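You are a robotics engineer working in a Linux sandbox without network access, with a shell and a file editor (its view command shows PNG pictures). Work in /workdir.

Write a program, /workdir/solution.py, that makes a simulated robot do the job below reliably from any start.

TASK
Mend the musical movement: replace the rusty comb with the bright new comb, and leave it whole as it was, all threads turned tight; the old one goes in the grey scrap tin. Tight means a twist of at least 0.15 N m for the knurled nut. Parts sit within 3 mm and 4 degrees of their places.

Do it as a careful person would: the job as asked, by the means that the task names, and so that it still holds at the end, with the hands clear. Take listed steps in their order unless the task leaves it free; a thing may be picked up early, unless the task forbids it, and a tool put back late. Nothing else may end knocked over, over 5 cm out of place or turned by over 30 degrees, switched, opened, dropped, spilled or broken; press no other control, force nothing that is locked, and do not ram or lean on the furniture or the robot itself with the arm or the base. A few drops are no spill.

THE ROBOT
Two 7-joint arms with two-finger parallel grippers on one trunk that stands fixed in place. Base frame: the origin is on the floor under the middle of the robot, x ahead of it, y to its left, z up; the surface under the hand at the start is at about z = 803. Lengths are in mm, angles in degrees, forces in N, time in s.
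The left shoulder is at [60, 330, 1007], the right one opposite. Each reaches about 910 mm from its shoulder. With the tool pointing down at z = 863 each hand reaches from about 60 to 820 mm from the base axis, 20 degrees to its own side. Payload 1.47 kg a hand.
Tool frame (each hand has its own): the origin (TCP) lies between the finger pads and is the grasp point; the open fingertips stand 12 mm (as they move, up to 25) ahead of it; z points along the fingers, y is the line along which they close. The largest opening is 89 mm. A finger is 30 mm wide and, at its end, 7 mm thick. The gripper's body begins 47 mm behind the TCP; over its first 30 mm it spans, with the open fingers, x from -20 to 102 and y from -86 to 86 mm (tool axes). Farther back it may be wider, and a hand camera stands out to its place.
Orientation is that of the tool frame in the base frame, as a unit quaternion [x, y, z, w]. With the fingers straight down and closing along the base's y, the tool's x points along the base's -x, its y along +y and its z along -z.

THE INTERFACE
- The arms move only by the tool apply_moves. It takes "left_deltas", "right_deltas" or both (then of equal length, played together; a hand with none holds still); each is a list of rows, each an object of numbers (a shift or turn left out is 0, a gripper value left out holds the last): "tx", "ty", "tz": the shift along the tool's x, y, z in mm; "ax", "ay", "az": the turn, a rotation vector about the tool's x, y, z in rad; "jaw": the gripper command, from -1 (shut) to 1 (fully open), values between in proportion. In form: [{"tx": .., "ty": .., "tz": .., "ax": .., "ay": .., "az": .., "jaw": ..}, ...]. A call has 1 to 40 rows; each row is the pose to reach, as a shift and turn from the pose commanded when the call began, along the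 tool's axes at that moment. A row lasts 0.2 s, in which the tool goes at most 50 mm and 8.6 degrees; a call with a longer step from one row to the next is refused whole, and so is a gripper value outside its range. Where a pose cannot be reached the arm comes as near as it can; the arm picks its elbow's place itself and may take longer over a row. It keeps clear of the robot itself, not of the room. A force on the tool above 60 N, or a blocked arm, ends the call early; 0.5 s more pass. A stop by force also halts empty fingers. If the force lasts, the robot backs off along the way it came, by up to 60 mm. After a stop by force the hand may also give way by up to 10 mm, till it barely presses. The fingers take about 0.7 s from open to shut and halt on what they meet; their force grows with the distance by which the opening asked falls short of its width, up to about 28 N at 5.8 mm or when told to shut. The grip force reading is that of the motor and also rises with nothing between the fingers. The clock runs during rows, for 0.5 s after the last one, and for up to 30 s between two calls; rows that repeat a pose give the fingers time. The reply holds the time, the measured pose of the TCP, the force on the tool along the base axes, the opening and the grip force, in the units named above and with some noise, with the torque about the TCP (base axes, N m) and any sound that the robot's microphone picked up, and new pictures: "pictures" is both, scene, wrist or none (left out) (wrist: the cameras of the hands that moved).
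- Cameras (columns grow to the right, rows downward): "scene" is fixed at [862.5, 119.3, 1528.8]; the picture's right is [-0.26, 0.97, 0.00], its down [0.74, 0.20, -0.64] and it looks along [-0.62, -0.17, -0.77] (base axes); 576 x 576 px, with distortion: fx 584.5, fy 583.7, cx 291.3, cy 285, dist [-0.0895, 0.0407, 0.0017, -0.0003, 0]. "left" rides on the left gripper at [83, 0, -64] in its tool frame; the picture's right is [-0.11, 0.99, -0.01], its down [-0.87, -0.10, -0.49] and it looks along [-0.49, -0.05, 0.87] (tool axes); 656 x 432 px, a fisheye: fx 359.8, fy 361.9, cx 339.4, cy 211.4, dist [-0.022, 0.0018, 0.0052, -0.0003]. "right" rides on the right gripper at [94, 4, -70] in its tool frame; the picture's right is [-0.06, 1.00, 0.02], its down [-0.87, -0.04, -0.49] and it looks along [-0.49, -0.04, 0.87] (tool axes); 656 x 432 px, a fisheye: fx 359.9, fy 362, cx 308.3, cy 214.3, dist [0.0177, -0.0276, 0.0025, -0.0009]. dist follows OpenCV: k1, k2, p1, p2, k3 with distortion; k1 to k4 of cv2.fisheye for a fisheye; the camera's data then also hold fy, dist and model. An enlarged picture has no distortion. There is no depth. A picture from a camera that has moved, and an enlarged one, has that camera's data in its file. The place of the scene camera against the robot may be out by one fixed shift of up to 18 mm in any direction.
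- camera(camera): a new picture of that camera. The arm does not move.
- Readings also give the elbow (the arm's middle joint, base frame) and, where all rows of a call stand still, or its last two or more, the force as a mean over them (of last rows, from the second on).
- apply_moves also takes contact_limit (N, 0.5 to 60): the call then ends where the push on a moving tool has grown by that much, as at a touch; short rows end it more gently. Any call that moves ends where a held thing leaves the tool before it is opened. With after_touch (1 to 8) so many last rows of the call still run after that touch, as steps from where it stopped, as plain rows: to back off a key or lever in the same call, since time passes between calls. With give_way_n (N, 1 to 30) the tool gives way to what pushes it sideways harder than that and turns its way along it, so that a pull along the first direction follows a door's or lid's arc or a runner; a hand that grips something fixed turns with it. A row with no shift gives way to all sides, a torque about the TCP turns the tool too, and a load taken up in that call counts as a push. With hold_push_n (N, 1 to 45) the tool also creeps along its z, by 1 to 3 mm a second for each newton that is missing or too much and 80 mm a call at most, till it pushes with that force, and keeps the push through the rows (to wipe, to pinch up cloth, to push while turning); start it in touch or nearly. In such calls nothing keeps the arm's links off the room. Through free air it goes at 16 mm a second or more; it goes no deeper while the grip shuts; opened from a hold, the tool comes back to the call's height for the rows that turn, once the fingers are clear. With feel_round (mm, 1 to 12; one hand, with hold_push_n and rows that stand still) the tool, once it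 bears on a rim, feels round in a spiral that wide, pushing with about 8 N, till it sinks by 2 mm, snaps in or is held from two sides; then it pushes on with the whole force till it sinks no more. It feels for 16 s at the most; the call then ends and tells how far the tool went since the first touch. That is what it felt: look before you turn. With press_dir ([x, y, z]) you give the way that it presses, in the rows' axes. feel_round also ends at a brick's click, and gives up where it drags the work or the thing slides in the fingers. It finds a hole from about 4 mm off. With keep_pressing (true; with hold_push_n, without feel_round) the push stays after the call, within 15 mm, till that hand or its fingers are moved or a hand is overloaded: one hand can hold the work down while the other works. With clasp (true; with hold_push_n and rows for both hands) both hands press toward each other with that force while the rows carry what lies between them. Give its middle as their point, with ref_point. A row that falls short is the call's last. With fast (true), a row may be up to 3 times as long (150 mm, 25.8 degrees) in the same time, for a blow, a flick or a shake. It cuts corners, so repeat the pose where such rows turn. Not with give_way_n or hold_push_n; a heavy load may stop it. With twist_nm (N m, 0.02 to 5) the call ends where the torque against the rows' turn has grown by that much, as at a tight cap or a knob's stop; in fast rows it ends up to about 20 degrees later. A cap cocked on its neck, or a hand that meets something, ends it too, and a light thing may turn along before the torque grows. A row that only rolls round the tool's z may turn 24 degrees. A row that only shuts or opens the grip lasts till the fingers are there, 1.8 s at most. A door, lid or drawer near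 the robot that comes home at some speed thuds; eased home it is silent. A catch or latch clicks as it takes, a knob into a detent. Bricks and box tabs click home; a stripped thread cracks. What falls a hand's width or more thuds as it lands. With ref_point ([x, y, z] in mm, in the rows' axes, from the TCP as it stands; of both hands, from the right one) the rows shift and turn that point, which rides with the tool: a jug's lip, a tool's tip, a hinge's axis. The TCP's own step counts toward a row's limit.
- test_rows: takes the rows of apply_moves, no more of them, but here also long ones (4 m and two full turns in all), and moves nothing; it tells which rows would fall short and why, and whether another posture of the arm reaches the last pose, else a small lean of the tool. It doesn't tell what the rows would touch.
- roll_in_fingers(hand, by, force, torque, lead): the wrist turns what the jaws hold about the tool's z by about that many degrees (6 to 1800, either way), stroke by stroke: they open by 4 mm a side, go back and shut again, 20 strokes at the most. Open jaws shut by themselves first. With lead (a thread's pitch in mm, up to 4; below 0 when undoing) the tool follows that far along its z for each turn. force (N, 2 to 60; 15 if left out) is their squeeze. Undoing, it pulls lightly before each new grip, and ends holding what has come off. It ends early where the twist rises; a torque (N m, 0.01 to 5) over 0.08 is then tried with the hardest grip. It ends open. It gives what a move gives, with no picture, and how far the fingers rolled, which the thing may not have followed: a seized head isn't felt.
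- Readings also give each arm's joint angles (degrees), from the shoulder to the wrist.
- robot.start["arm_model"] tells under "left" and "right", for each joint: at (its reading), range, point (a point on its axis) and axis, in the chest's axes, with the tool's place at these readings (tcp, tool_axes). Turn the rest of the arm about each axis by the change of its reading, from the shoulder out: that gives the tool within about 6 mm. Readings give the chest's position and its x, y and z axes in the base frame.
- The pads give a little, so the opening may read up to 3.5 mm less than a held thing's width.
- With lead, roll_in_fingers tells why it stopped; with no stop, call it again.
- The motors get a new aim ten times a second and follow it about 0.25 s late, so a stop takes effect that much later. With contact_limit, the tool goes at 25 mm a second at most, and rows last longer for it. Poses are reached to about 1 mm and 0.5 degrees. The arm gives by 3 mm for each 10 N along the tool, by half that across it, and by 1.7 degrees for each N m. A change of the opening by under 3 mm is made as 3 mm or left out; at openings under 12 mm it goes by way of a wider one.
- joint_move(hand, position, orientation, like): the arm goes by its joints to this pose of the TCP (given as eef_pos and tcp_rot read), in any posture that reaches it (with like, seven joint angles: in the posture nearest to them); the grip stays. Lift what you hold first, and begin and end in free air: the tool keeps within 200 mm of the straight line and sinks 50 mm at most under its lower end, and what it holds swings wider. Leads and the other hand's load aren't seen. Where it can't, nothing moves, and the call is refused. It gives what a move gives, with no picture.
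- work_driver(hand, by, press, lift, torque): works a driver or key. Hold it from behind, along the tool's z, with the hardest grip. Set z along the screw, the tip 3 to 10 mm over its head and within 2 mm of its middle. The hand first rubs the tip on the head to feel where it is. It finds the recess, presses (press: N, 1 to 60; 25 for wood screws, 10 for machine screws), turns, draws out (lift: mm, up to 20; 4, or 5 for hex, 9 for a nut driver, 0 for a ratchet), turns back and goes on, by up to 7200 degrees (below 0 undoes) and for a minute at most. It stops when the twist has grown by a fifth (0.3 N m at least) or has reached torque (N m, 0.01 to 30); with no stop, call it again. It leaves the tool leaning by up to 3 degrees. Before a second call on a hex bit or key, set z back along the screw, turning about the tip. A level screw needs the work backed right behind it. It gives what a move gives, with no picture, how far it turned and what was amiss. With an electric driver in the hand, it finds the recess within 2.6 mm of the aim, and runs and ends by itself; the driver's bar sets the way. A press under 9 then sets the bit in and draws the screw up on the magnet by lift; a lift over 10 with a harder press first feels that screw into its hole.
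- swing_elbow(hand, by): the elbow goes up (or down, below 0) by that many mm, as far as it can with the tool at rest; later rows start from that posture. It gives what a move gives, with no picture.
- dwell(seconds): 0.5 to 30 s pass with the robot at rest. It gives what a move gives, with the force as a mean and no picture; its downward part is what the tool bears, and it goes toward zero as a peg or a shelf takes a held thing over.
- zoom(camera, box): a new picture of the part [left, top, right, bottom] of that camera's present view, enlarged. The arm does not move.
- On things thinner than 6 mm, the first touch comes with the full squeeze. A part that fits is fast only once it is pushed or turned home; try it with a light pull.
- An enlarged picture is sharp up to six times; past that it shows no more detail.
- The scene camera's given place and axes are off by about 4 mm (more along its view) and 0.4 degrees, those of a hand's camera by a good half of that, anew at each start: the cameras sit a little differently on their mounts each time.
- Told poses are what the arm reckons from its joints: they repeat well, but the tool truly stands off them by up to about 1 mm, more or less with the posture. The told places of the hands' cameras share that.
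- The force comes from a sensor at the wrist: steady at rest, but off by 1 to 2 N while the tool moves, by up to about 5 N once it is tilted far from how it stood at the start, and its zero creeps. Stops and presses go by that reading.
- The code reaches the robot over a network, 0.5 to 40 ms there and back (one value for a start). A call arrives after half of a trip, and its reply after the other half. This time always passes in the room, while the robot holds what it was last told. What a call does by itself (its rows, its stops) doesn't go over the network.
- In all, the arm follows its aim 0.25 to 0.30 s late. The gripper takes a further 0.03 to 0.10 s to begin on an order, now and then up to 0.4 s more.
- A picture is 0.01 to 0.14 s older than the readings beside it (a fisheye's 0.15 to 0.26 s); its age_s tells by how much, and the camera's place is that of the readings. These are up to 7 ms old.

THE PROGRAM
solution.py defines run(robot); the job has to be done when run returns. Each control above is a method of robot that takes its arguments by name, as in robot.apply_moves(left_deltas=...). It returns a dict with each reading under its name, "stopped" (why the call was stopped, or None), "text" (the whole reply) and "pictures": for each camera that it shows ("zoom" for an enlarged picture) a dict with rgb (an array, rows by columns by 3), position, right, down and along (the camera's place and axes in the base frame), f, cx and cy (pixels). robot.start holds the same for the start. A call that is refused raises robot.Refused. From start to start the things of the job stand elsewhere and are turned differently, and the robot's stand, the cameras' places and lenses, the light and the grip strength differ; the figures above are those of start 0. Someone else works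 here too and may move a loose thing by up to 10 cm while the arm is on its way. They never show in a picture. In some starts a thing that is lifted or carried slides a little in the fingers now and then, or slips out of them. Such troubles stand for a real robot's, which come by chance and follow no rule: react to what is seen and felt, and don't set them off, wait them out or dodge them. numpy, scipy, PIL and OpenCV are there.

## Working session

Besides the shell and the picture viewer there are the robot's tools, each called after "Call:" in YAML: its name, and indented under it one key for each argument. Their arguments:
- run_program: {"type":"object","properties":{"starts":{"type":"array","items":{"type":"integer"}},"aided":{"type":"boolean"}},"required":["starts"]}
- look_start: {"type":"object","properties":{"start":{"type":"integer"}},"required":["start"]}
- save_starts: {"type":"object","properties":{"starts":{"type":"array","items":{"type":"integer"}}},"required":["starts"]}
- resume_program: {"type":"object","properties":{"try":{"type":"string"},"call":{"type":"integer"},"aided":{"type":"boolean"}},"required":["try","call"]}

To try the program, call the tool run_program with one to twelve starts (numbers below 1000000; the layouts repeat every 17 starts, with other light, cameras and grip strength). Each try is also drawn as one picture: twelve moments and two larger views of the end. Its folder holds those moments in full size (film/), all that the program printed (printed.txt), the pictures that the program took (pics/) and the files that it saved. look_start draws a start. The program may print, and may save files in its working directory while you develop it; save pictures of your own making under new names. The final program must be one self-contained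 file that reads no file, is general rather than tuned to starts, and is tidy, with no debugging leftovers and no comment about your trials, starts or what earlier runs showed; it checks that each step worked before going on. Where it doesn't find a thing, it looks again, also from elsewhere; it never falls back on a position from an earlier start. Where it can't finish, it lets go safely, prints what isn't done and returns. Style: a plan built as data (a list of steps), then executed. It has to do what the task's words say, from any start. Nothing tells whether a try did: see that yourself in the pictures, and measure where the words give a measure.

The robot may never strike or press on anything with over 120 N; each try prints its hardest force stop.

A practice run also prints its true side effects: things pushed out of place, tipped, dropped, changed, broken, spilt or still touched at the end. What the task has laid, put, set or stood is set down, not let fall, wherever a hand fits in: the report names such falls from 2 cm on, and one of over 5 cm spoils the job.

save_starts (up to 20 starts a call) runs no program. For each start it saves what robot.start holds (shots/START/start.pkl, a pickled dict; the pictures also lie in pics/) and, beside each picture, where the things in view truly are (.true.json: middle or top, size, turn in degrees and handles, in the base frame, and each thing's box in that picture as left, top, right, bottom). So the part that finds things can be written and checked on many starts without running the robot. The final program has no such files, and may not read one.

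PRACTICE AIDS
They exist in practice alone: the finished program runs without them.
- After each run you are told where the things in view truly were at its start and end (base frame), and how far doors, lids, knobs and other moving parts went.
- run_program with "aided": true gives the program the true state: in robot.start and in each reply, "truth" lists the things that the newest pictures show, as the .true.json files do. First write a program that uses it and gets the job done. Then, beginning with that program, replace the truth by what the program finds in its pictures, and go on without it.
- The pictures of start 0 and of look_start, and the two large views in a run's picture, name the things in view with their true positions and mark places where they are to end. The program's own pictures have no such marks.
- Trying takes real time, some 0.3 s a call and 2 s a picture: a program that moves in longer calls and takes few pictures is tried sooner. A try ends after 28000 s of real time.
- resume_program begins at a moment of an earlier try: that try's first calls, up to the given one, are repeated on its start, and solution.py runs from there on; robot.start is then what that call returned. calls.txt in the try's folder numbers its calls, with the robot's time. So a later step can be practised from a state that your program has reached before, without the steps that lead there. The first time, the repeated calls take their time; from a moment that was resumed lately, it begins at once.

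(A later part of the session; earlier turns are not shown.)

View /workdir/runs/043_start220/film.png

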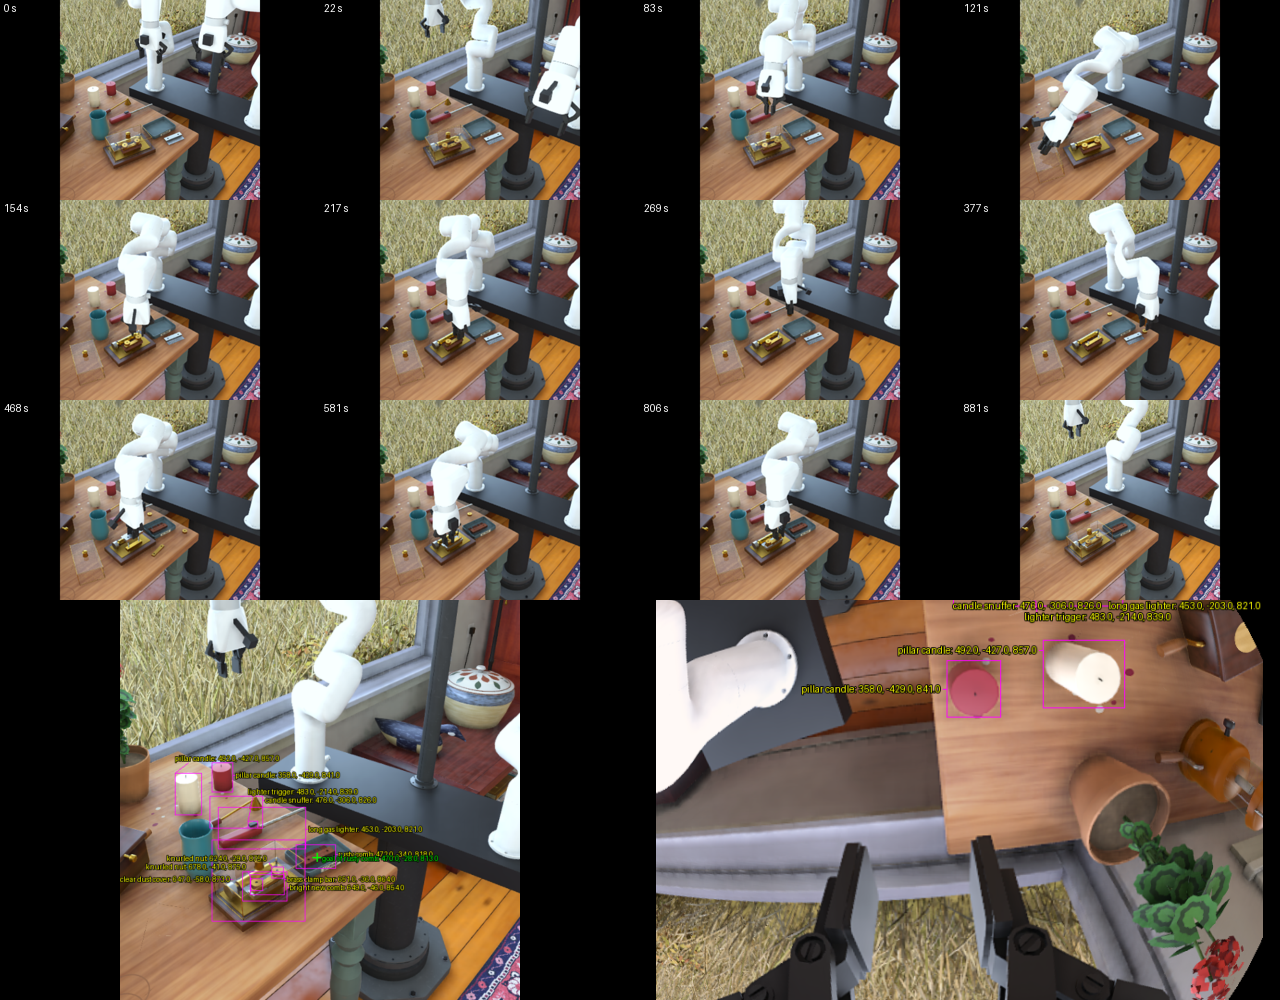

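Call:
run_program:
  starts: [222,223,224,225,226,227,228,229,230,231,232,233]

```text
start 222: the program ran to its end; ended at 904 s after 475 calls; force stops 0; side effects: none; picture: runs/044_start222/film.png
truly, at the start (base frame, mm): bright new comb middle [590.0, -138.0, 806.0], turned 130.0 degrees; brass clamp bar middle [597.0, 102.0, 856.0], turned -78.0 degrees; clear dust cover middle [621.0, 107.0, 865.0], turned -78.0 degrees; knurled nut middle [591.0, 129.0, 867.0], turned -78.0 degrees; knurled nut middle [603.0, 75.0, 868.0], turned -1.0 degrees; rusty comb middle [607.0, 104.0, 846.0], turned -78.0 degrees; scrap tin top [683.0, -64.0, 804.0], turned -80.0 degrees; musical movement middle [621.0, 107.0, 836.0], turned -78.0 degrees; grey scrap tin middle [683.0, -64.0, 811.0], turned -80.0 degrees; plant jug middle [783.0, 133.0, 861.0], turned 54.0 degrees; music box lid middle [791.0, 276.0, 877.0], turned to -0.0 degrees (shut 0.0, open 100.0); walnut music box middle [793.0, 279.0, 836.0], turned -25.0 degrees
truly, at the end (base frame, mm): bright new comb middle [604.0, 104.0, 846.0], turned -78.0 degrees; brass clamp bar middle [595.0, 102.0, 856.0], turned -78.0 degrees; clear dust cover middle [618.0, 108.0, 865.0], turned -78.0 degrees; knurled nut middle [589.0, 129.0, 867.0], turned -6.0 degrees; knurled nut middle [600.0, 76.0, 867.0], turned -72.0 degrees; rusty comb middle [686.0, -65.0, 810.0], turned -80.0 degrees; scrap tin top [682.0, -65.0, 804.0], turned -80.0 degrees
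truly, parts that move: music box lid turns from 0 (shut) to 100 (open) degrees: -0 at the start, -0 to -0 on the way, -0 at the end; lighter trigger slides from 0 (shut) to 3 (open) mm: -0 at the start, -0 to -0 on the way, -0 at the end; music box crank turns from 0 (shut) to 360 (open) degrees: -0 at the start, -0 to -0 on the way, -0 at the end; typewriter P key slides from 0 (shut) to 11 (open) mm: -0 at the start, -0 to -0 on the way, -0 at the end; typewriter stop key slides from 0 (shut) to 11 (open) mm: -0 at the start, -0 to -0 on the way, -0 at the end; typewriter L key slides from 0 (shut) to 11 (open) mm: -0 at the start, -0 to -0 on the way, -0 at the end; typewriter 0 key slides from 0 (shut) to 11 (open) mm: -0 at the start, -0 to -0 on the way, -0 at the end; typewriter comma key slides from 0 (shut) to 11 (open) mm: -0 at the start, -0 to -0 on the way, -0 at the end
The movement is mended.

start 223: the program ran to its end; ended at 944 s after 482 calls; force stops 0; side effects: none; picture: runs/044_start223/film.png
truly, at the start (base frame, mm): bright new comb middle [497.0, 59.0, 811.0], turned -177.0 degrees; brass clamp bar middle [539.0, -29.0, 859.0], turned -179.0 degrees; clear dust cover middle [539.0, -52.0, 867.0], turned -179.0 degrees; knurled nut middle [564.0, -28.0, 871.0], turned -59.0 degrees; knurled nut middle [513.0, -29.0, 869.0], turned -179.0 degrees; rusty comb middle [539.0, -38.0, 849.0], turned -179.0 degrees; scrap tin top [345.0, -70.0, 810.0], turned -172.0 degrees; lighter trigger middle [384.0, -237.0, 836.0], slid to -0.0 (shut 0.0, open 3.0); long gas lighter middle [352.0, -237.0, 818.0], turned -180.0 degrees; grey scrap tin middle [345.0, -70.0, 816.0], turned -172.0 degrees; candle snuffer middle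 [403.0, -325.0, 825.0], turned -173.0 degrees; plant jug middle [603.0, -230.0, 866.0], turned -77.0 degrees; musical movement middle [539.0, -52.0, 839.0], turned -179.0 degrees; pillar candle middle [522.0, -407.0, 855.0], turned 180.0 degrees; music box crank middle [615.0, -291.0, 830.0], turned to -0.0 degrees (shut 0.0, open 360.0); pillar candle middle [334.0, -512.0, 842.0], turned -119.0 degrees
truly, at the end (base frame, mm): bright new comb middle [539.0, -39.0, 849.0], turned -179.0 degrees; brass clamp bar middle [539.0, -29.0, 859.0], turned -179.0 degrees; clear dust cover middle [538.0, -52.0, 867.0], turned -179.0 degrees; knurled nut middle [564.0, -28.0, 869.0], turned 17.0 degrees; knurled nut middle [512.0, -29.0, 869.0], turned 88.0 degrees; rusty comb middle [350.0, -76.0, 815.0], turned -169.0 degrees; scrap tin top [346.0, -69.0, 810.0], turned -172.0 degrees; pillar candle middle [334.0, -512.0, 842.0], turned -119.0 degrees; candle snuffer middle [403.0, -325.0, 825.0], turned -173.0 degrees; pillar candle middle [522.0, -407.0, 855.0], turned 180.0 degrees; lighter trigger middle [384.0, -237.0, 836.0], slid to -0.0 (shut 0.0, open 3.0); long gas lighter middle [352.0, -237.0, 818.0], turned -180.0 degrees
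truly, parts that move: lighter trigger slides from 0 (shut) to 3 (open) mm: -0 at the start, -0 to -0 on the way, -0 at the end; music box crank turns from 0 (shut) to 360 (open) degrees: -0 at the start, -0 to -0 on the way, -0 at the end; music box lid turns from 0 (shut) to 100 (open) degrees: -0 at the start, -0 to -0 on the way, -0 at the end; typewriter stop key slides from 0 (shut) to 11 (open) mm: -0 at the start, -0 to -0 on the way, -0 at the end; typewriter P key slides from 0 (shut) to 11 (open) mm: -0 at the start, -0 to -0 on the way, -0 at the end; typewriter L key slides from 0 (shut) to 11 (open) mm: -0 at the start, -0 to -0 on the way, -0 at the end; typewriter 0 key slides from 0 (shut) to 11 (open) mm: -0 at the start, -0 to -0 on the way, -0 at the end; typewriter comma key slides from 0 (shut) to 11 (open) mm: -0 at the start, -0 to -0 on the way, -0 at the end
The movement is mended.

start 224: the program ran to its end; ended at 781 s after 413 calls; force stops 0; side effects: none; picture: runs/044_start224/film.png
truly, at the start (base frame, mm): bright new comb middle [357.0, -69.0, 805.0], turned 51.0 degrees; brass clamp bar middle [554.0, -139.0, 854.0], turned -173.0 degrees; clear dust cover middle [557.0, -163.0, 862.0], turned -173.0 degrees; knurled nut middle [581.0, -136.0, 865.0], turned 121.0 degrees; knurled nut middle [528.0, -142.0, 864.0], turned -173.0 degrees; rusty comb middle [555.0, -149.0, 844.0], turned -173.0 degrees; scrap tin top [351.0, -179.0, 803.0], turned 173.0 degrees; plant jug middle [553.0, -383.0, 859.0], turned -75.0 degrees; lighter trigger middle [381.0, -290.0, 830.0], slid to -0.0 (shut 0.0, open 3.0); candle snuffer middle [361.0, -436.0, 818.0], turned 147.0 degrees; pillar candle middle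 [360.0, -555.0, 847.0], turned -162.0 degrees; long gas lighter middle [351.0, -282.0, 811.0], turned 166.0 degrees; pillar candle middle [277.0, -550.0, 837.0], turned -152.0 degrees; music box crank middle [641.0, -418.0, 823.0], turned to -0.0 degrees (shut 0.0, open 360.0); grey scrap tin middle [351.0, -179.0, 810.0], turned 173.0 degrees; musical movement middle [557.0, -163.0, 834.0], turned -173.0 degrees
truly, at the end (base frame, mm): bright new comb middle [554.0, -149.0, 844.0], turned -173.0 degrees; brass clamp bar middle [553.0, -139.0, 854.0], turned -173.0 degrees; clear dust cover middle [556.0, -162.0, 862.0], turned -173.0 degrees; knurled nut middle [579.0, -135.0, 864.0], turned 87.0 degrees; knurled nut middle [526.0, -142.0, 864.0], turned 69.0 degrees; rusty comb middle [354.0, -182.0, 809.0], turned -172.0 degrees; scrap tin top [352.0, -179.0, 803.0], turned 173.0 degrees; pillar candle middle [360.0, -555.0, 847.0], turned -162.0 degrees; pillar candle middle [277.0, -550.0, 837.0], turned -152.0 degrees; candle snuffer middle [361.0, -436.0, 818.0], turned 147.0 degrees; lighter trigger middle [381.0, -290.0, 830.0], slid to -0.0 (shut 0.0, open 3.0); long gas lighter middle [351.0, -282.0, 811.0], turned 166.0 degrees; plant jug middle [553.0, -383.0, 859.0], turned -75.0 degrees; grey scrap tin middle [352.0, -179.0, 810.0], turned 173.0 degrees
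truly, parts that move: lighter trigger slides from 0 (shut) to 3 (open) mm: -0 at the start, -0 to -0 on the way, -0 at the end; music box crank turns from 0 (shut) to 360 (open) degrees: -0 at the start, -0 to -0 on the way, -0 at the end; music box lid turns from 0 (shut) to 100 (open) degrees: -0 at the start, -0 to -0 on the way, -0 at the end
The movement is mended.

start 225: the program ran to its end; ended at 984 s after 528 calls; force stops 0; side effects: none; picture: runs/044_start225/film.png
truly, at the start (base frame, mm): bright new comb middle [636.0, -98.0, 801.0], turned 4.0 degrees; brass clamp bar middle [597.0, -190.0, 851.0], turned 152.0 degrees; clear dust cover middle [586.0, -211.0, 860.0], turned 152.0 degrees; knurled nut middle [622.0, -202.0, 863.0], turned 38.0 degrees; knurled nut middle [573.0, -177.0, 862.0], turned 152.0 degrees; rusty comb middle [592.0, -199.0, 841.0], turned 152.0 degrees; scrap tin top [374.0, -134.0, 798.0], turned 169.0 degrees; lighter trigger middle [383.0, -301.0, 825.0], slid to -0.0 (shut 0.0, open 3.0); plant jug middle [540.0, -418.0, 855.0], turned -115.0 degrees; long gas lighter middle [352.0, -295.0, 807.0], turned 168.0 degrees; candle snuffer middle [381.0, -403.0, 812.0], turned 141.0 degrees; pillar candle middle [361.0, -545.0, 845.0], turned 143.0 degrees; musical movement middle [586.0, -211.0, 830.0], turned 152.0 degrees; music box crank middle [580.0, -478.0, 818.0], turned to -0.0 degrees (shut 0.0, open 360.0); grey scrap tin middle [374.0, -134.0, 805.0], turned 169.0 degrees; music box lid middle [696.0, -486.0, 871.0], turned to -0.0 degrees (shut 0.0, open 100.0)
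truly, at the end (base frame, mm): bright new comb middle [591.0, -200.0, 841.0], turned 153.0 degrees; brass clamp bar middle [597.0, -190.0, 851.0], turned 153.0 degrees; clear dust cover middle [409.0, -258.0, 843.0], turned 163.0 degrees; knurled nut middle [621.0, -203.0, 861.0], turned 147.0 degrees; knurled nut middle [572.0, -178.0, 861.0], turned -130.0 degrees; rusty comb middle [378.0, -135.0, 804.0], turned 169.0 degrees; scrap tin top [375.0, -131.0, 798.0], turned 169.0 degrees; pillar candle middle [361.0, -545.0, 845.0], turned 143.0 degrees; lighter trigger middle [383.0, -301.0, 825.0], slid to -0.0 (shut 0.0, open 3.0); candle snuffer middle [381.0, -403.0, 812.0], turned 141.0 degrees; pillar candle middle [250.0, -592.0, 828.0], turned 141.0 degrees; long gas lighter middle [352.0, -294.0, 807.0], turned 168.0 degrees; plant jug middle [540.0, -418.0, 855.0], turned -115.0 degrees; music box crank middle [580.0, -478.0, 818.0], turned to -0.0 degrees (shut 0.0, open 360.0)
truly, parts that move: lighter trigger slides from 0 (shut) to 3 (open) mm: -0 at the start, -0 to -0 on the way, -0 at the end; music box crank turns from 0 (shut) to 360 (open) degrees: -0 at the start, -0 to -0 on the way, -0 at the end; music box lid turns from 0 (shut) to 100 (open) degrees: -0 at the start, -0 to -0 on the way, -0 at the end; typewriter carriage slides from 0 (shut) to 137 (open) mm: 0 at the start, 0 to 0 on the way, 0 at the end; typewriter P key slides from 0 (shut) to 12 (open) mm: -0 at the start, -0 to -0 on the way, -0 at the end; typewriter stop key slides from 0 (shut) to 12 (open) mm: -0 at the start, -0 to -0 on the way, -0 at the end; typewriter 0 key slides from 0 (shut) to 12 (open) mm: -0 at the start, -0 to -0 on the way, -0 at the end; typewriter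 L key slides from 0 (shut) to 12 (open) mm: -0 at the start, -0 to -0 on the way, -0 at the end
put the cover back: it found no way there; nothing moved
put the cover back: it found no way there; nothing moved
put the cover back: it found no way there; nothing moved
put the cover back: it found no way there; nothing moved
put the cover back: it found no way there; nothing moved
put the cover back: it found no way there; nothing moved
put the cover back: it found no way there; nothing moved
set down what is held: it found no way there; nothing moved
set down what is held: it found no way there; nothing moved
set down what is held: it found no way there; nothing moved
set down what is held: it found no way there; nothing moved
set down what is held: it found no way there; nothing moved
set down what is held: it found no way there; nothing moved
set down what is held: it found no way there; nothing moved
Not done: put the cover back; take the hands away

start 226: the program ran to its end; ended at 1237 s after 638 calls; force stops 0; side effects: none; picture: runs/044_start226/film.png
truly, at the start (base frame, mm): bright new comb middle [559.0, 122.0, 812.0], turned -136.0 degrees; brass clamp bar middle [596.0, 24.0, 862.0], turned -135.0 degrees; clear dust cover middle [614.0, 7.0, 870.0], turned -135.0 degrees; knurled nut middle [615.0, 43.0, 872.0], turned -135.0 degrees; knurled nut middle [577.0, 4.0, 873.0], turned 69.0 degrees; rusty comb middle [604.0, 16.0, 852.0], turned -135.0 degrees; scrap tin top [469.0, -141.0, 810.0], turned 133.0 degrees; grey scrap tin middle [469.0, -141.0, 817.0], turned 133.0 degrees; lighter trigger middle [575.0, -235.0, 837.0], slid to -0.0 (shut 0.0, open 3.0); long gas lighter middle [554.0, -259.0, 818.0], turned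 -131.0 degrees; musical movement middle [614.0, 7.0, 841.0], turned -135.0 degrees; plant jug middle [749.0, -128.0, 867.0], turned -61.0 degrees; candle snuffer middle [677.0, -320.0, 825.0], turned -123.0 degrees
truly, at the end (base frame, mm): bright new comb middle [603.0, 19.0, 852.0], turned -135.0 degrees; brass clamp bar middle [595.0, 26.0, 862.0], turned -135.0 degrees; clear dust cover middle [613.0, 9.0, 870.0], turned -134.0 degrees; knurled nut middle [615.0, 45.0, 872.0], turned 87.0 degrees; knurled nut middle [577.0, 6.0, 872.0], turned 68.0 degrees; rusty comb middle [471.0, -135.0, 816.0], turned -47.0 degrees; scrap tin top [469.0, -141.0, 810.0], turned 133.0 degrees
truly, parts that move: lighter trigger slides from 0 (shut) to 3 (open) mm: -0 at the start, -0 to -0 on the way, -0 at the end; music box lid turns from 0 (shut) to 100 (open) degrees: -0 at the start, -0 to -0 on the way, -0 at the end; music box crank turns from 0 (shut) to 360 (open) degrees: -0 at the start, -0 to -0 on the way, -0 at the end; typewriter stop key slides from 0 (shut) to 11 (open) mm: -0 at the start, -0 to -0 on the way, -0 at the end; typewriter comma key slides from 0 (shut) to 11 (open) mm: -0 at the start, -0 to -0 on the way, -0 at the end; typewriter L key slides from 0 (shut) to 11 (open) mm: -0 at the start, -0 to -0 on the way, -0 at the end; typewriter P key slides from 0 (shut) to 11 (open) mm: -0 at the start, -0 to -0 on the way, -0 at the end; typewriter M key slides from 0 (shut) to 11 (open) mm: -0 at the start, -0 to -0 on the way, -0 at the end
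put the clamp bar back: the clamp bar slipped out of the fingers
The movement is mended.

start 227: the program ran to its end; ended at 1192 s after 572 calls; force stops 0; side effects: none; picture: runs/044_start227/film.png
truly, at the start (base frame, mm): bright new comb middle [373.0, 141.0, 803.0], turned -92.0 degrees; brass clamp bar middle [571.0, 115.0, 853.0], turned -158.0 degrees; clear dust cover middle [580.0, 92.0, 861.0], turned -158.0 degrees; knurled nut middle [596.0, 125.0, 865.0], turned -167.0 degrees; knurled nut middle [545.0, 105.0, 864.0], turned 68.0 degrees; rusty comb middle [574.0, 105.0, 843.0], turned -158.0 degrees; scrap tin top [385.0, 13.0, 801.0], turned 175.0 degrees; lighter trigger middle [437.0, -72.0, 827.0], slid to -0.0 (shut 0.0, open 3.0); long gas lighter middle [406.0, -79.0, 809.0], turned -168.0 degrees; grey scrap tin middle [385.0, 13.0, 808.0], turned 175.0 degrees; plant jug middle [605.0, -67.0, 857.0], turned -99.0 degrees; candle snuffer middle [475.0, -221.0, 816.0], turned -158.0 degrees; pillar candle middle [530.0, -296.0, 851.0], turned -155.0 degrees; musical movement middle [580.0, 92.0, 832.0], turned -158.0 degrees; music box crank middle [679.0, -208.0, 821.0], turned to -0.0 degrees (shut 0.0, open 360.0); music box lid middle [756.0, -120.0, 874.0], turned to -0.0 degrees (shut 0.0, open 100.0)
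truly, at the end (base frame, mm): bright new comb middle [574.0, 106.0, 843.0], turned -158.0 degrees; brass clamp bar middle [571.0, 116.0, 853.0], turned -158.0 degrees; clear dust cover middle [579.0, 93.0, 861.0], turned -158.0 degrees; knurled nut middle [596.0, 126.0, 863.0], turned 91.0 degrees; knurled nut middle [545.0, 106.0, 863.0], turned -104.0 degrees; rusty comb middle [391.0, 9.0, 807.0], turned 176.0 degrees; scrap tin top [383.0, 13.0, 801.0], turned 176.0 degrees; pillar candle middle [442.0, -428.0, 832.0], turned -133.0 degrees; pillar candle middle [530.0, -296.0, 851.0], turned -155.0 degrees; candle snuffer middle [475.0, -221.0, 816.0], turned -158.0 degrees
truly, parts that move: lighter trigger slides from 0 (shut) to 3 (open) mm: -0 at the start, -0 to -0 on the way, -0 at the end; music box crank turns from 0 (shut) to 360 (open) degrees: -0 at the start, -0 to -0 on the way, -0 at the end; music box lid turns from 0 (shut) to 100 (open) degrees: -0 at the start, -0 to -0 on the way, -0 at the end; typewriter space bar slides from 0 (shut) to 10 (open) mm: -0 at the start, -0 to -0 on the way, -0 at the end; typewriter V key slides from 0 (shut) to 12 (open) mm: -0 at the start, -0 to -0 on the way, -0 at the end; typewriter C key slides from 0 (shut) to 12 (open) mm: -0 at the start, -0 to -0 on the way, -0 at the end
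put the rusty comb in the tin: the rusty comb slipped out of the fingers
fit the new comb: the new comb slipped out of the fingers
The movement is mended.

start 228: the program ran to its end; ended at 1008 s after 528 calls; force stops 0; side effects: none; picture: runs/044_start228/film.png
truly, at the start (base frame, mm): bright new comb middle [508.0, -32.0, 806.0], turned -118.0 degrees; brass clamp bar middle [643.0, 76.0, 856.0], turned -113.0 degrees; clear dust cover middle [666.0, 67.0, 865.0], turned -113.0 degrees; knurled nut middle [654.0, 102.0, 867.0], turned -180.0 degrees; knurled nut middle [633.0, 51.0, 867.0], turned -113.0 degrees; rusty comb middle [652.0, 73.0, 846.0], turned -113.0 degrees; scrap tin top [587.0, -126.0, 804.0], turned 46.0 degrees; grey scrap tin middle [587.0, -126.0, 811.0], turned 46.0 degrees; lighter trigger middle [722.0, -191.0, 831.0], slid to -0.0 (shut 0.0, open 3.0); long gas lighter middle [700.0, -215.0, 813.0], turned -132.0 degrees; musical movement middle [666.0, 67.0, 836.0], turned -113.0 degrees
truly, at the end (base frame, mm): bright new comb middle [651.0, 73.0, 846.0], turned -113.0 degrees; brass clamp bar middle [642.0, 77.0, 856.0], turned -113.0 degrees; clear dust cover middle [666.0, 68.0, 865.0], turned -113.0 degrees; knurled nut middle [653.0, 102.0, 867.0], turned -89.0 degrees; knurled nut middle [631.0, 52.0, 867.0], turned 142.0 degrees; rusty comb middle [594.0, -127.0, 810.0], turned -133.0 degrees; scrap tin top [587.0, -126.0, 804.0], turned 46.0 degrees
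truly, parts that move: lighter trigger slides from 0 (shut) to 3 (open) mm: -0 at the start, -0 to -0 on the way, -0 at the end; music box crank turns from 0 (shut) to 360 (open) degrees: -0 at the start, -0 to -0 on the way, -0 at the end; music box lid turns from 0 (shut) to 100 (open) degrees: -0 at the start, -0 to -0 on the way, -0 at the end; typewriter stop key slides from 0 (shut) to 12 (open) mm: -0 at the start, -0 to -0 on the way, -0 at the end; typewriter comma key slides from 0 (shut) to 12 (open) mm: -0 at the start, -0 to -0 on the way, -0 at the end; typewriter L key slides from 0 (shut) to 12 (open) mm: -0 at the start, -0 to -0 on the way, -0 at the end; typewriter M key slides from 0 (shut) to 12 (open) mm: -0 at the start, -0 to -0 on the way, -0 at the end
The movement is mended.

start 229: the program ran to its end; ended at 945 s after 480 calls; force stops 0; side effects: none; picture: runs/044_start229/film.png
truly, at the start (base frame, mm): bright new comb middle [448.0, 48.0, 813.0], turned 7.0 degrees; brass clamp bar middle [675.0, 58.0, 862.0], turned -156.0 degrees; clear dust cover middle [685.0, 36.0, 871.0], turned -156.0 degrees; knurled nut middle [700.0, 69.0, 873.0], turned -156.0 degrees; knurled nut middle [651.0, 47.0, 873.0], turned 174.0 degrees; rusty comb middle [679.0, 49.0, 853.0], turned -156.0 degrees; scrap tin top [506.0, -73.0, 811.0], turned -171.0 degrees; lighter trigger middle [521.0, -193.0, 837.0], slid to -0.0 (shut 0.0, open 3.0); grey scrap tin middle [506.0, -73.0, 818.0], turned -171.0 degrees; long gas lighter middle [489.0, -198.0, 819.0], turned -170.0 degrees; candle snuffer middle [614.0, -303.0, 824.0], turned -156.0 degrees; pillar candle middle [655.0, -383.0, 860.0], turned -142.0 degrees
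truly, at the end (base frame, mm): bright new comb middle [667.0, 54.0, 853.0], turned -157.0 degrees; brass clamp bar middle [664.0, 64.0, 862.0], turned -157.0 degrees; clear dust cover middle [672.0, 42.0, 875.0], turned -159.0 degrees; knurled nut middle [688.0, 74.0, 873.0], turned -77.0 degrees; knurled nut middle [638.0, 53.0, 873.0], turned -73.0 degrees; rusty comb middle [503.0, -75.0, 817.0], turned -171.0 degrees; scrap tin top [506.0, -73.0, 811.0], turned -171.0 degrees; lighter trigger middle [521.0, -193.0, 837.0], slid to -0.0 (shut 0.0, open 3.0)
truly, parts that move: lighter trigger slides from 0 (shut) to 3 (open) mm: -0 at the start, -0 to -0 on the way, -0 at the end; music box crank turns from 0 (shut) to 360 (open) degrees: -0 at the start, -0 to -0 on the way, -0 at the end; music box lid turns from 0 (shut) to 100 (open) degrees: -0 at the start, -0 to -0 on the way, -0 at the end; typewriter space bar slides from 0 (shut) to 10 (open) mm: -0 at the start, -0 to -0 on the way, -0 at the end
The movement is mended.

start 230: the program ran to its end; ended at 1118 s after 589 calls; force stops 0; side effects: none; picture: runs/044_start230/film.png
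truly, at the start (base frame, mm): bright new comb middle [327.0, 55.0, 808.0], turned 160.0 degrees; brass clamp bar middle [553.0, 13.0, 855.0], turned -174.0 degrees; clear dust cover middle [556.0, -10.0, 864.0], turned -174.0 degrees; knurled nut middle [579.0, 16.0, 865.0], turned -174.0 degrees; knurled nut middle [527.0, 10.0, 866.0], turned -14.0 degrees; rusty comb middle [554.0, 3.0, 846.0], turned -174.0 degrees; scrap tin top [347.0, -52.0, 806.0], turned 179.0 degrees; lighter trigger middle [382.0, -181.0, 832.0], slid to -0.0 (shut 0.0, open 3.0); plant jug middle [551.0, -213.0, 862.0], turned -105.0 degrees; long gas lighter middle [351.0, -182.0, 814.0], turned -178.0 degrees; candle snuffer middle [369.0, -257.0, 820.0], turned 177.0 degrees; grey scrap tin middle [347.0, -52.0, 812.0], turned 179.0 degrees; pillar candle middle [365.0, -353.0, 849.0], turned -158.0 degrees; musical movement middle [556.0, -10.0, 836.0], turned -174.0 degrees; music box crank middle [606.0, -288.0, 826.0], turned to -0.0 degrees (shut 0.0, open 360.0); music box lid middle [724.0, -276.0, 879.0], turned to -0.0 degrees (shut 0.0, open 100.0)
truly, at the end (base frame, mm): bright new comb middle [554.0, 4.0, 846.0], turned -173.0 degrees; brass clamp bar middle [553.0, 14.0, 855.0], turned -174.0 degrees; clear dust cover middle [555.0, -10.0, 864.0], turned -174.0 degrees; knurled nut middle [579.0, 17.0, 865.0], turned 177.0 degrees; knurled nut middle [527.0, 11.0, 865.0], turned -71.0 degrees; rusty comb middle [351.0, -61.0, 811.0], turned 180.0 degrees; scrap tin top [348.0, -51.0, 806.0], turned 179.0 degrees; pillar candle middle [365.0, -353.0, 849.0], turned -158.0 degrees; pillar candle middle [336.0, -447.0, 835.0], turned 158.0 degrees; candle snuffer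 middle [369.0, -257.0, 820.0], turned 177.0 degrees; lighter trigger middle [382.0, -181.0, 832.0], slid to -0.0 (shut 0.0, open 3.0); long gas lighter middle [351.0, -182.0, 814.0], turned -178.0 degrees; plant jug middle [551.0, -213.0, 862.0], turned -105.0 degrees
truly, parts that move: lighter trigger slides from 0 (shut) to 3 (open) mm: -0 at the start, -0 to -0 on the way, -0 at the end; music box crank turns from 0 (shut) to 360 (open) degrees: -0 at the start, -0 to -0 on the way, -0 at the end; music box lid turns from 0 (shut) to 100 (open) degrees: -0 at the start, -0 to -0 on the way, -0 at the end; typewriter 0 key slides from 0 (shut) to 11 (open) mm: -0 at the start, -0 to -0 on the way, -0 at the end; typewriter P key slides from 0 (shut) to 11 (open) mm: -0 at the start, -0 to -0 on the way, -0 at the end; typewriter stop key slides from 0 (shut) to 11 (open) mm: -0 at the start, -0 to -0 on the way, -0 at the end
tighten the second nut: the second nut does not come tight
put the first nut on its stud: the first nut slipped out of the fingers
The movement is mended.

start 231: the program ran to its end; ended at 968 s after 519 calls; force stops 0; side effects: none; picture: runs/044_start231/film.png
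truly, at the start (base frame, mm): bright new comb middle [413.0, -7.0, 805.0], turned 157.0 degrees; brass clamp bar middle [563.0, -53.0, 853.0], turned 165.0 degrees; clear dust cover middle [557.0, -76.0, 861.0], turned 165.0 degrees; knurled nut middle [588.0, -60.0, 864.0], turned -91.0 degrees; knurled nut middle [537.0, -47.0, 864.0], turned -33.0 degrees; rusty comb middle [560.0, -63.0, 843.0], turned 165.0 degrees; scrap tin top [362.0, -106.0, 803.0], turned 169.0 degrees; plant jug middle [546.0, -282.0, 860.0], turned -108.0 degrees; lighter trigger middle [381.0, -238.0, 830.0], slid to -0.0 (shut 0.0, open 3.0); long gas lighter middle [351.0, -228.0, 812.0], turned 162.0 degrees; pillar candle middle [407.0, -431.0, 850.0], turned 144.0 degrees; candle snuffer middle [358.0, -334.0, 819.0], turned 162.0 degrees; music box crank middle [589.0, -438.0, 824.0], turned to -0.0 degrees (shut 0.0, open 360.0); grey scrap tin middle [362.0, -106.0, 810.0], turned 169.0 degrees; music box lid middle [695.0, -381.0, 879.0], turned to -0.0 degrees (shut 0.0, open 100.0); pillar candle middle [284.0, -477.0, 834.0], turned 132.0 degrees
truly, at the end (base frame, mm): bright new comb middle [560.0, -64.0, 843.0], turned 165.0 degrees; brass clamp bar middle [562.0, -55.0, 853.0], turned 165.0 degrees; clear dust cover middle [556.0, -77.0, 861.0], turned 165.0 degrees; knurled nut middle [587.0, -61.0, 863.0], turned -147.0 degrees; knurled nut middle [537.0, -48.0, 863.0], turned -108.0 degrees; rusty comb middle [367.0, -110.0, 809.0], turned 169.0 degrees; scrap tin top [362.0, -106.0, 803.0], turned 169.0 degrees; pillar candle middle [407.0, -431.0, 850.0], turned 144.0 degrees; pillar candle middle [284.0, -477.0, 834.0], turned 132.0 degrees; candle snuffer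 middle [358.0, -334.0, 819.0], turned 162.0 degrees; lighter trigger middle [381.0, -238.0, 830.0], slid to -0.0 (shut 0.0, open 3.0); long gas lighter middle [351.0, -228.0, 812.0], turned 162.0 degrees; plant jug middle [546.0, -282.0, 860.0], turned -108.0 degrees; music box crank middle [589.0, -438.0, 824.0], turned to -0.0 degrees (shut 0.0, open 360.0)
truly, parts that move: lighter trigger slides from 0 (shut) to 3 (open) mm: -0 at the start, -0 to -0 on the way, -0 at the end; music box crank turns from 0 (shut) to 360 (open) degrees: -0 at the start, -0 to -0 on the way, -0 at the end; music box lid turns from 0 (shut) to 100 (open) degrees: -0 at the start, -0 to -0 on the way, -0 at the end; typewriter stop key slides from 0 (shut) to 11 (open) mm: -0 at the start, -0 to -0 on the way, -0 at the end; typewriter comma key slides from 0 (shut) to 11 (open) mm: -0 at the start, -0 to -0 on the way, -0 at the end; typewriter L key slides from 0 (shut) to 11 (open) mm: -0 at the start, -0 to -0 on the way, -0 at the end; typewriter M key slides from 0 (shut) to 11 (open) mm: -0 at the start, -0 to -0 on the way, -0 at the end; typewriter space bar slides from 0 (shut) to 9 (open) mm: -0 at the start, -0 to -0 on the way, -0 at the end
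The movement is mended.

start 232: the program ran to its end; ended at 1019 s after 516 calls; force stops 0; side effects: none; picture: runs/044_start232/film.png
truly, at the start (base frame, mm): bright new comb middle [384.0, 65.0, 800.0], turned -129.0 degrees; brass clamp bar middle [566.0, -21.0, 849.0], turned -167.0 degrees; clear dust cover middle [571.0, -44.0, 857.0], turned -167.0 degrees; knurled nut middle [591.0, -15.0, 860.0], turned 79.0 degrees; knurled nut middle [540.0, -27.0, 860.0], turned -21.0 degrees; rusty comb middle [568.0, -30.0, 839.0], turned -167.0 degrees; scrap tin top [371.0, -43.0, 799.0], turned 163.0 degrees; lighter trigger middle [390.0, -149.0, 825.0], slid to -0.0 (shut 0.0, open 3.0); long gas lighter middle [359.0, -143.0, 807.0], turned 169.0 degrees; grey scrap tin middle [371.0, -43.0, 805.0], turned 163.0 degrees; plant jug middle [575.0, -209.0, 855.0], turned -106.0 degrees; candle snuffer middle [378.0, -333.0, 813.0], turned -157.0 degrees; musical movement middle [571.0, -44.0, 829.0], turned -167.0 degrees; pillar candle middle [395.0, -433.0, 842.0], turned 151.0 degrees; music box crank middle [627.0, -344.0, 820.0], turned to -0.0 degrees (shut 0.0, open 360.0); pillar candle middle [330.0, -486.0, 828.0], turned -156.0 degrees
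truly, at the end (base frame, mm): bright new comb middle [568.0, -30.0, 839.0], turned -167.0 degrees; brass clamp bar middle [565.0, -19.0, 849.0], turned -167.0 degrees; clear dust cover middle [570.0, -43.0, 857.0], turned -167.0 degrees; knurled nut middle [591.0, -14.0, 859.0], turned -84.0 degrees; knurled nut middle [539.0, -26.0, 859.0], turned -158.0 degrees; rusty comb middle [375.0, -46.0, 804.0], turned 178.0 degrees; scrap tin top [371.0, -43.0, 799.0], turned 163.0 degrees; pillar candle middle [395.0, -433.0, 842.0], turned 151.0 degrees; pillar candle middle [330.0, -486.0, 828.0], turned -156.0 degrees; candle snuffer middle [378.0, -333.0, 813.0], turned -157.0 degrees; lighter trigger middle [390.0, -149.0, 825.0], slid to -0.0 (shut 0.0, open 3.0)
truly, parts that move: lighter trigger slides from 0 (shut) to 3 (open) mm: -0 at the start, -0 to -0 on the way, -0 at the end; music box crank turns from 0 (shut) to 360 (open) degrees: -0 at the start, -0 to -0 on the way, -0 at the end; music box lid turns from 0 (shut) to 100 (open) degrees: -0 at the start, -0 to -0 on the way, -0 at the end; typewriter carriage slides from 0 (shut) to 145 (open) mm: 0 at the start, 0 to 0 on the way, 0 at the end; typewriter 0 key slides from 0 (shut) to 12 (open) mm: -0 at the start, -0 to -0 on the way, -0 at the end; typewriter P key slides from 0 (shut) to 12 (open) mm: -0 at the start, -0 to -0 on the way, -0 at the end
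take off the clamp bar: the clamp bar slipped out of the fingers
The movement is mended.

start 233: the program ran to its end; ended at 851 s after 449 calls; force stops 0; side effects: none; picture: runs/044_start233/film.png
truly, at the start (base frame, mm): bright new comb middle [492.0, -64.0, 797.0], turned -96.0 degrees; brass clamp bar middle [662.0, 114.0, 845.0], turned -116.0 degrees; clear dust cover middle [683.0, 104.0, 854.0], turned -116.0 degrees; knurled nut middle [674.0, 138.0, 857.0], turned -100.0 degrees; knurled nut middle [650.0, 90.0, 856.0], turned 100.0 degrees; rusty comb middle [671.0, 110.0, 836.0], turned -116.0 degrees; scrap tin top [597.0, -114.0, 795.0], turned -131.0 degrees; grey scrap tin middle [597.0, -114.0, 801.0], turned -131.0 degrees; lighter trigger middle [701.0, -137.0, 821.0], slid to -0.0 (shut 0.0, open 3.0); long gas lighter middle [682.0, -163.0, 803.0], turned -127.0 degrees; musical movement middle [683.0, 104.0, 825.0], turned -116.0 degrees
truly, at the end (base frame, mm): bright new comb middle [669.0, 110.0, 836.0], turned -117.0 degrees; brass clamp bar middle [661.0, 114.0, 845.0], turned -116.0 degrees; clear dust cover middle [682.0, 104.0, 854.0], turned -116.0 degrees; knurled nut middle [672.0, 138.0, 856.0], turned 72.0 degrees; knurled nut middle [648.0, 90.0, 856.0], turned 40.0 degrees; rusty comb middle [597.0, -119.0, 800.0], turned -131.0 degrees; scrap tin top [597.0, -114.0, 795.0], turned -131.0 degrees
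truly, parts that move: lighter trigger slides from 0 (shut) to 3 (open) mm: -0 at the start, -0 to -0 on the way, -0 at the end; music box lid turns from 0 (shut) to 100 (open) degrees: -0 at the start, -0 to -0 on the way, -0 at the end; music box crank turns from 0 (shut) to 360 (open) degrees: -0 at the start, -0 to -0 on the way, -0 at the end; typewriter stop key slides from 0 (shut) to 12 (open) mm: -0 at the start, -0 to -0 on the way, -0 at the end; typewriter P key slides from 0 (shut) to 12 (open) mm: -0 at the start, -0 to -0 on the way, -0 at the end; typewriter L key slides from 0 (shut) to 12 (open) mm: -0 at the start, -0 to -0 on the way, -0 at the end
The movement is mended.
```

```bash
cd /workdir/runs
tail -42 044_start225/calls.txt | cut -c1-170; echo; tail -26 044_start229/calls.txt | cut -c1-170; ls 044_start229/pics | tail -8; ls 044_start229/film 044_start225/film | tr '\n' ' '; sed -n '1,82p' ../dev/parts/70_reach.py
```

```text
473 904.4 s apply_moves
474 904.4 s zoom
475 907.3 s apply_moves
476 913.2 s apply_moves
477 913.3 s zoom
478 914.8 s apply_moves
479 918.0 s apply_moves
480 918.9 s apply_moves
481 918.9 s zoom
482 920.1 s apply_moves
483 925.5 s apply_moves
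484 925.5 s zoom
485 925.7 s zoom
486 928.9 s apply_moves
487 928.9 s zoom
488 935.2 s apply_moves
489 935.2 s zoom
490 939.2 s apply_moves
491 940.4 s apply_moves
492 941.5 s apply_moves
493 942.7 s apply_moves
494 943.8 s apply_moves
495 945.0 s apply_moves
496 946.1 s apply_moves
497 947.9 s apply_moves
498 949.0 s apply_moves
499 950.2 s apply_moves
500 951.4 s apply_moves
501 952.5 s apply_moves
502 953.7 s apply_moves
503 954.8 s apply_moves
504 963.4 s apply_moves
505 964.4 s apply_moves
506 965.3 s apply_moves
507 966.7 s apply_moves
508 968.0 s apply_moves
509 972.4 s joint_move
510 975.0 s joint_move
511 977.0 s apply_moves
512 978.9 s apply_moves
513 980.0 s apply_moves
514 983.6 s apply_moves

455 887.2 s apply_moves
456 888.1 s apply_moves
457 891.1 s apply_moves
458 892.1 s apply_moves
459 893.2 s apply_moves
460 893.2 s zoom
461 894.4 s apply_moves
462 898.6 s apply_moves
463 898.7 s zoom
464 898.8 s zoom
465 901.9 s apply_moves
466 901.9 s zoom
467 908.0 s apply_moves
468 908.1 s zoom
469 914.3 s apply_moves
470 914.4 s zoom
471 923.9 s zoom
472 926.1 s apply_moves
473 927.1 s apply_moves
474 933.4 s apply_moves
475 934.4 s apply_moves
476 935.3 s apply_moves
477 937.3 s apply_moves
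478 937.3 s zoom
479 940.3 s apply_moves
480 945.3 s apply_moves
517_zoom.json
517_zoom.png
519_zoom.json
519_zoom.png
520_zoom.json
520_zoom.png
528_zoom.json
528_zoom.png
044_start225/film: 00_0s.png 01_36s.png 02_85s.png 03_138s.png 04_192s.png 05_241s.png 06_335s.png 07_414s.png 08_576s.png 09_789s.png 10_882s.png 11_984s.png  044_start229/film: 00_0s.png 01_20s.png 02_79s.png 03_120s.png 04_174s.png 05_220s.png 06_310s.png 07_385s.png 08_532s.png 09_663s.png 10_870s.png 11_945s.png 

# ------------------------------------------------------ choosing how to grip

# The ways that up may point in the frame of a tool that leans forward, back or aside.
TOOL_UPS = np.array([(downward([0, 0, 0], 0, lean).R @ turn("x", aside))[2]
                     for lean, aside in grid(range(-30, 64, 3), range(-54, 55, 6))])
TOOL_UPS = TOOL_UPS[TOOL_UPS[:, 2] < -0.44]
TOOL_TILTS = np.degrees(np.arccos(-TOOL_UPS[:, 2]))
LINE_OF_SIGHT = np.linspace([88, 0, -66], [45, 0, -20], 6)
LONGEST_PUSH = 34.0
SAMPLE_RANKS = np.arange(14) ** 3 // 3 + 3 * np.arange(14)


@dataclass(eq=False)
class Grip:
    tool: Pose              # in the frame of the thing
    width: float            # between the pads
    opening: float          # to come and to go with
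    cost: float = 0.0


def way_out(tool):
    """The steepest way up between the pads."""
    return unit(UP - tool.R[2, 1] * tool.R[:, 1])


def usual_grips(thing):
    """Grips from above on an upright thing."""
    round_grip = thing.shape is NUT or thing.shape is COVER
    leans = (0, 15, 30, 42, 50, 62) if thing.shape is COVER else (0,)
    grips = []
    for yaw, lean in grid(np.arange(0, 360, 20 if round_grip else 180), leans):
        tool = downward([0, 0, 0], yaw, lean)
        low_corner = [-15 * max(0, 1 - lean / 35), 0, thing.shape.grip[0] * thing.scale[2]]
        shift = turn("z", yaw) @ low_corner - tool([-15, 0, tips_ahead(thing.width)])
        grips.append(Grip(tool.shifted(shift), thing.width, thing.shape.grip[2], 2 * lean))
    return grips


def present_grip(arm):
    return Grip(arm.held.local.inverse(), arm.grip.width, arm.grip.opening)


def attitude_costs(thing, grip, either_way):
    """For each lean of the tool: the cost of setting the gripped thing down so, the less the more upright."""
    corners = hand_points(grip.opening, 300)
    hand = (corners @ TOOL_UPS.T - np.where(corners[:, 2:] < -35, 5, 0)).min(0)
    drop = np.maximum(0, (grip.tool.inverse()(thing.all_edges[::2, 0]) @ TOOL_UPS.T).min(0) - hand)
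    cosine = np.clip(TOOL_UPS @ grip.tool.R[2], -1, 1)
    return 6 * np.degrees(np.arccos(abs(cosine) if either_way else cosine)) + TOOL_TILTS + 10 * drop + 2 * drop ** 2


def attitudes(thing, grip, either_way):
    """Good turns, with their costs, in which to set a gripped thing down; the tool leans less from one to the next."""
    costs, options = attitude_costs(thing, grip, either_way), []
    for index in {np.argmin(np.where(TOOL_TILTS < limit, costs, np.inf)) for limit in (90, 50, 25)}:
        up = grip.tool.R @ TOOL_UPS[index]
        options.append((costs[index], turn("y", -np.degrees(np.arcsin(up[0]))) @ turn("x", heading(up[[2, 1]]))))
    return options


def tipped(goals, thing, turns):
    """Goals for an upright thing, changed for one that is turned."""
    centre, points = thing.limits.mean(0), thing.all_edges[:, 0]
    return [(R @ A, spots + R @ ((centre - A @ centre) * [1, 1, 0]) + UP * max(0, -np.min(points @ A[2])), costs + cost)
            for cost, A in turns for R, spots, costs in goals]


def effort(arm, pose):
    """How awkward tool poses of one orientation are for an arm; infinite where it cannot work in them."""
    outward = unit((pose.p - arm.shoulder) * [1, 1, 0])
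    roll = np.abs(wrap(pose.spin()[0] - heading(outward.T)))
    stretch = arm.stretch(pose.shifted(UP * 30))
    lean_out = outward @ unit(pose.R[:, 2] * [1, 1, 0])
    cost = (0.2 * roll + 3 * np.maximum(0, abs(stretch - 445) - 155) + 2 * np.maximum(0, 300 - pose.p[..., 0])
            + pose.tilt * np.interp(lean_out, [-1, -0.3, 0.6], [9, 3, 0]) + 12 * np.maximum(0, 28 - arm.bend(pose)))
    cost = cost + 10 * np.maximum(0, -arm.outward * heading(outward.T) - 48)      # across the trunk
    for unreached in arm.unreached:
        cost = cost + 300 * (np.linalg.norm(pose.p - unreached.p, axis=-1) < 80) * (pose.angle_to(unreached) < 40)
    possible = (LEAST_STRETCH < stretch) & (stretch < FULL_STRETCH) & (roll < FULL_ROLL - 0.8 * pose.tilt)
    return np.where(possible, cost, np.inf)
```

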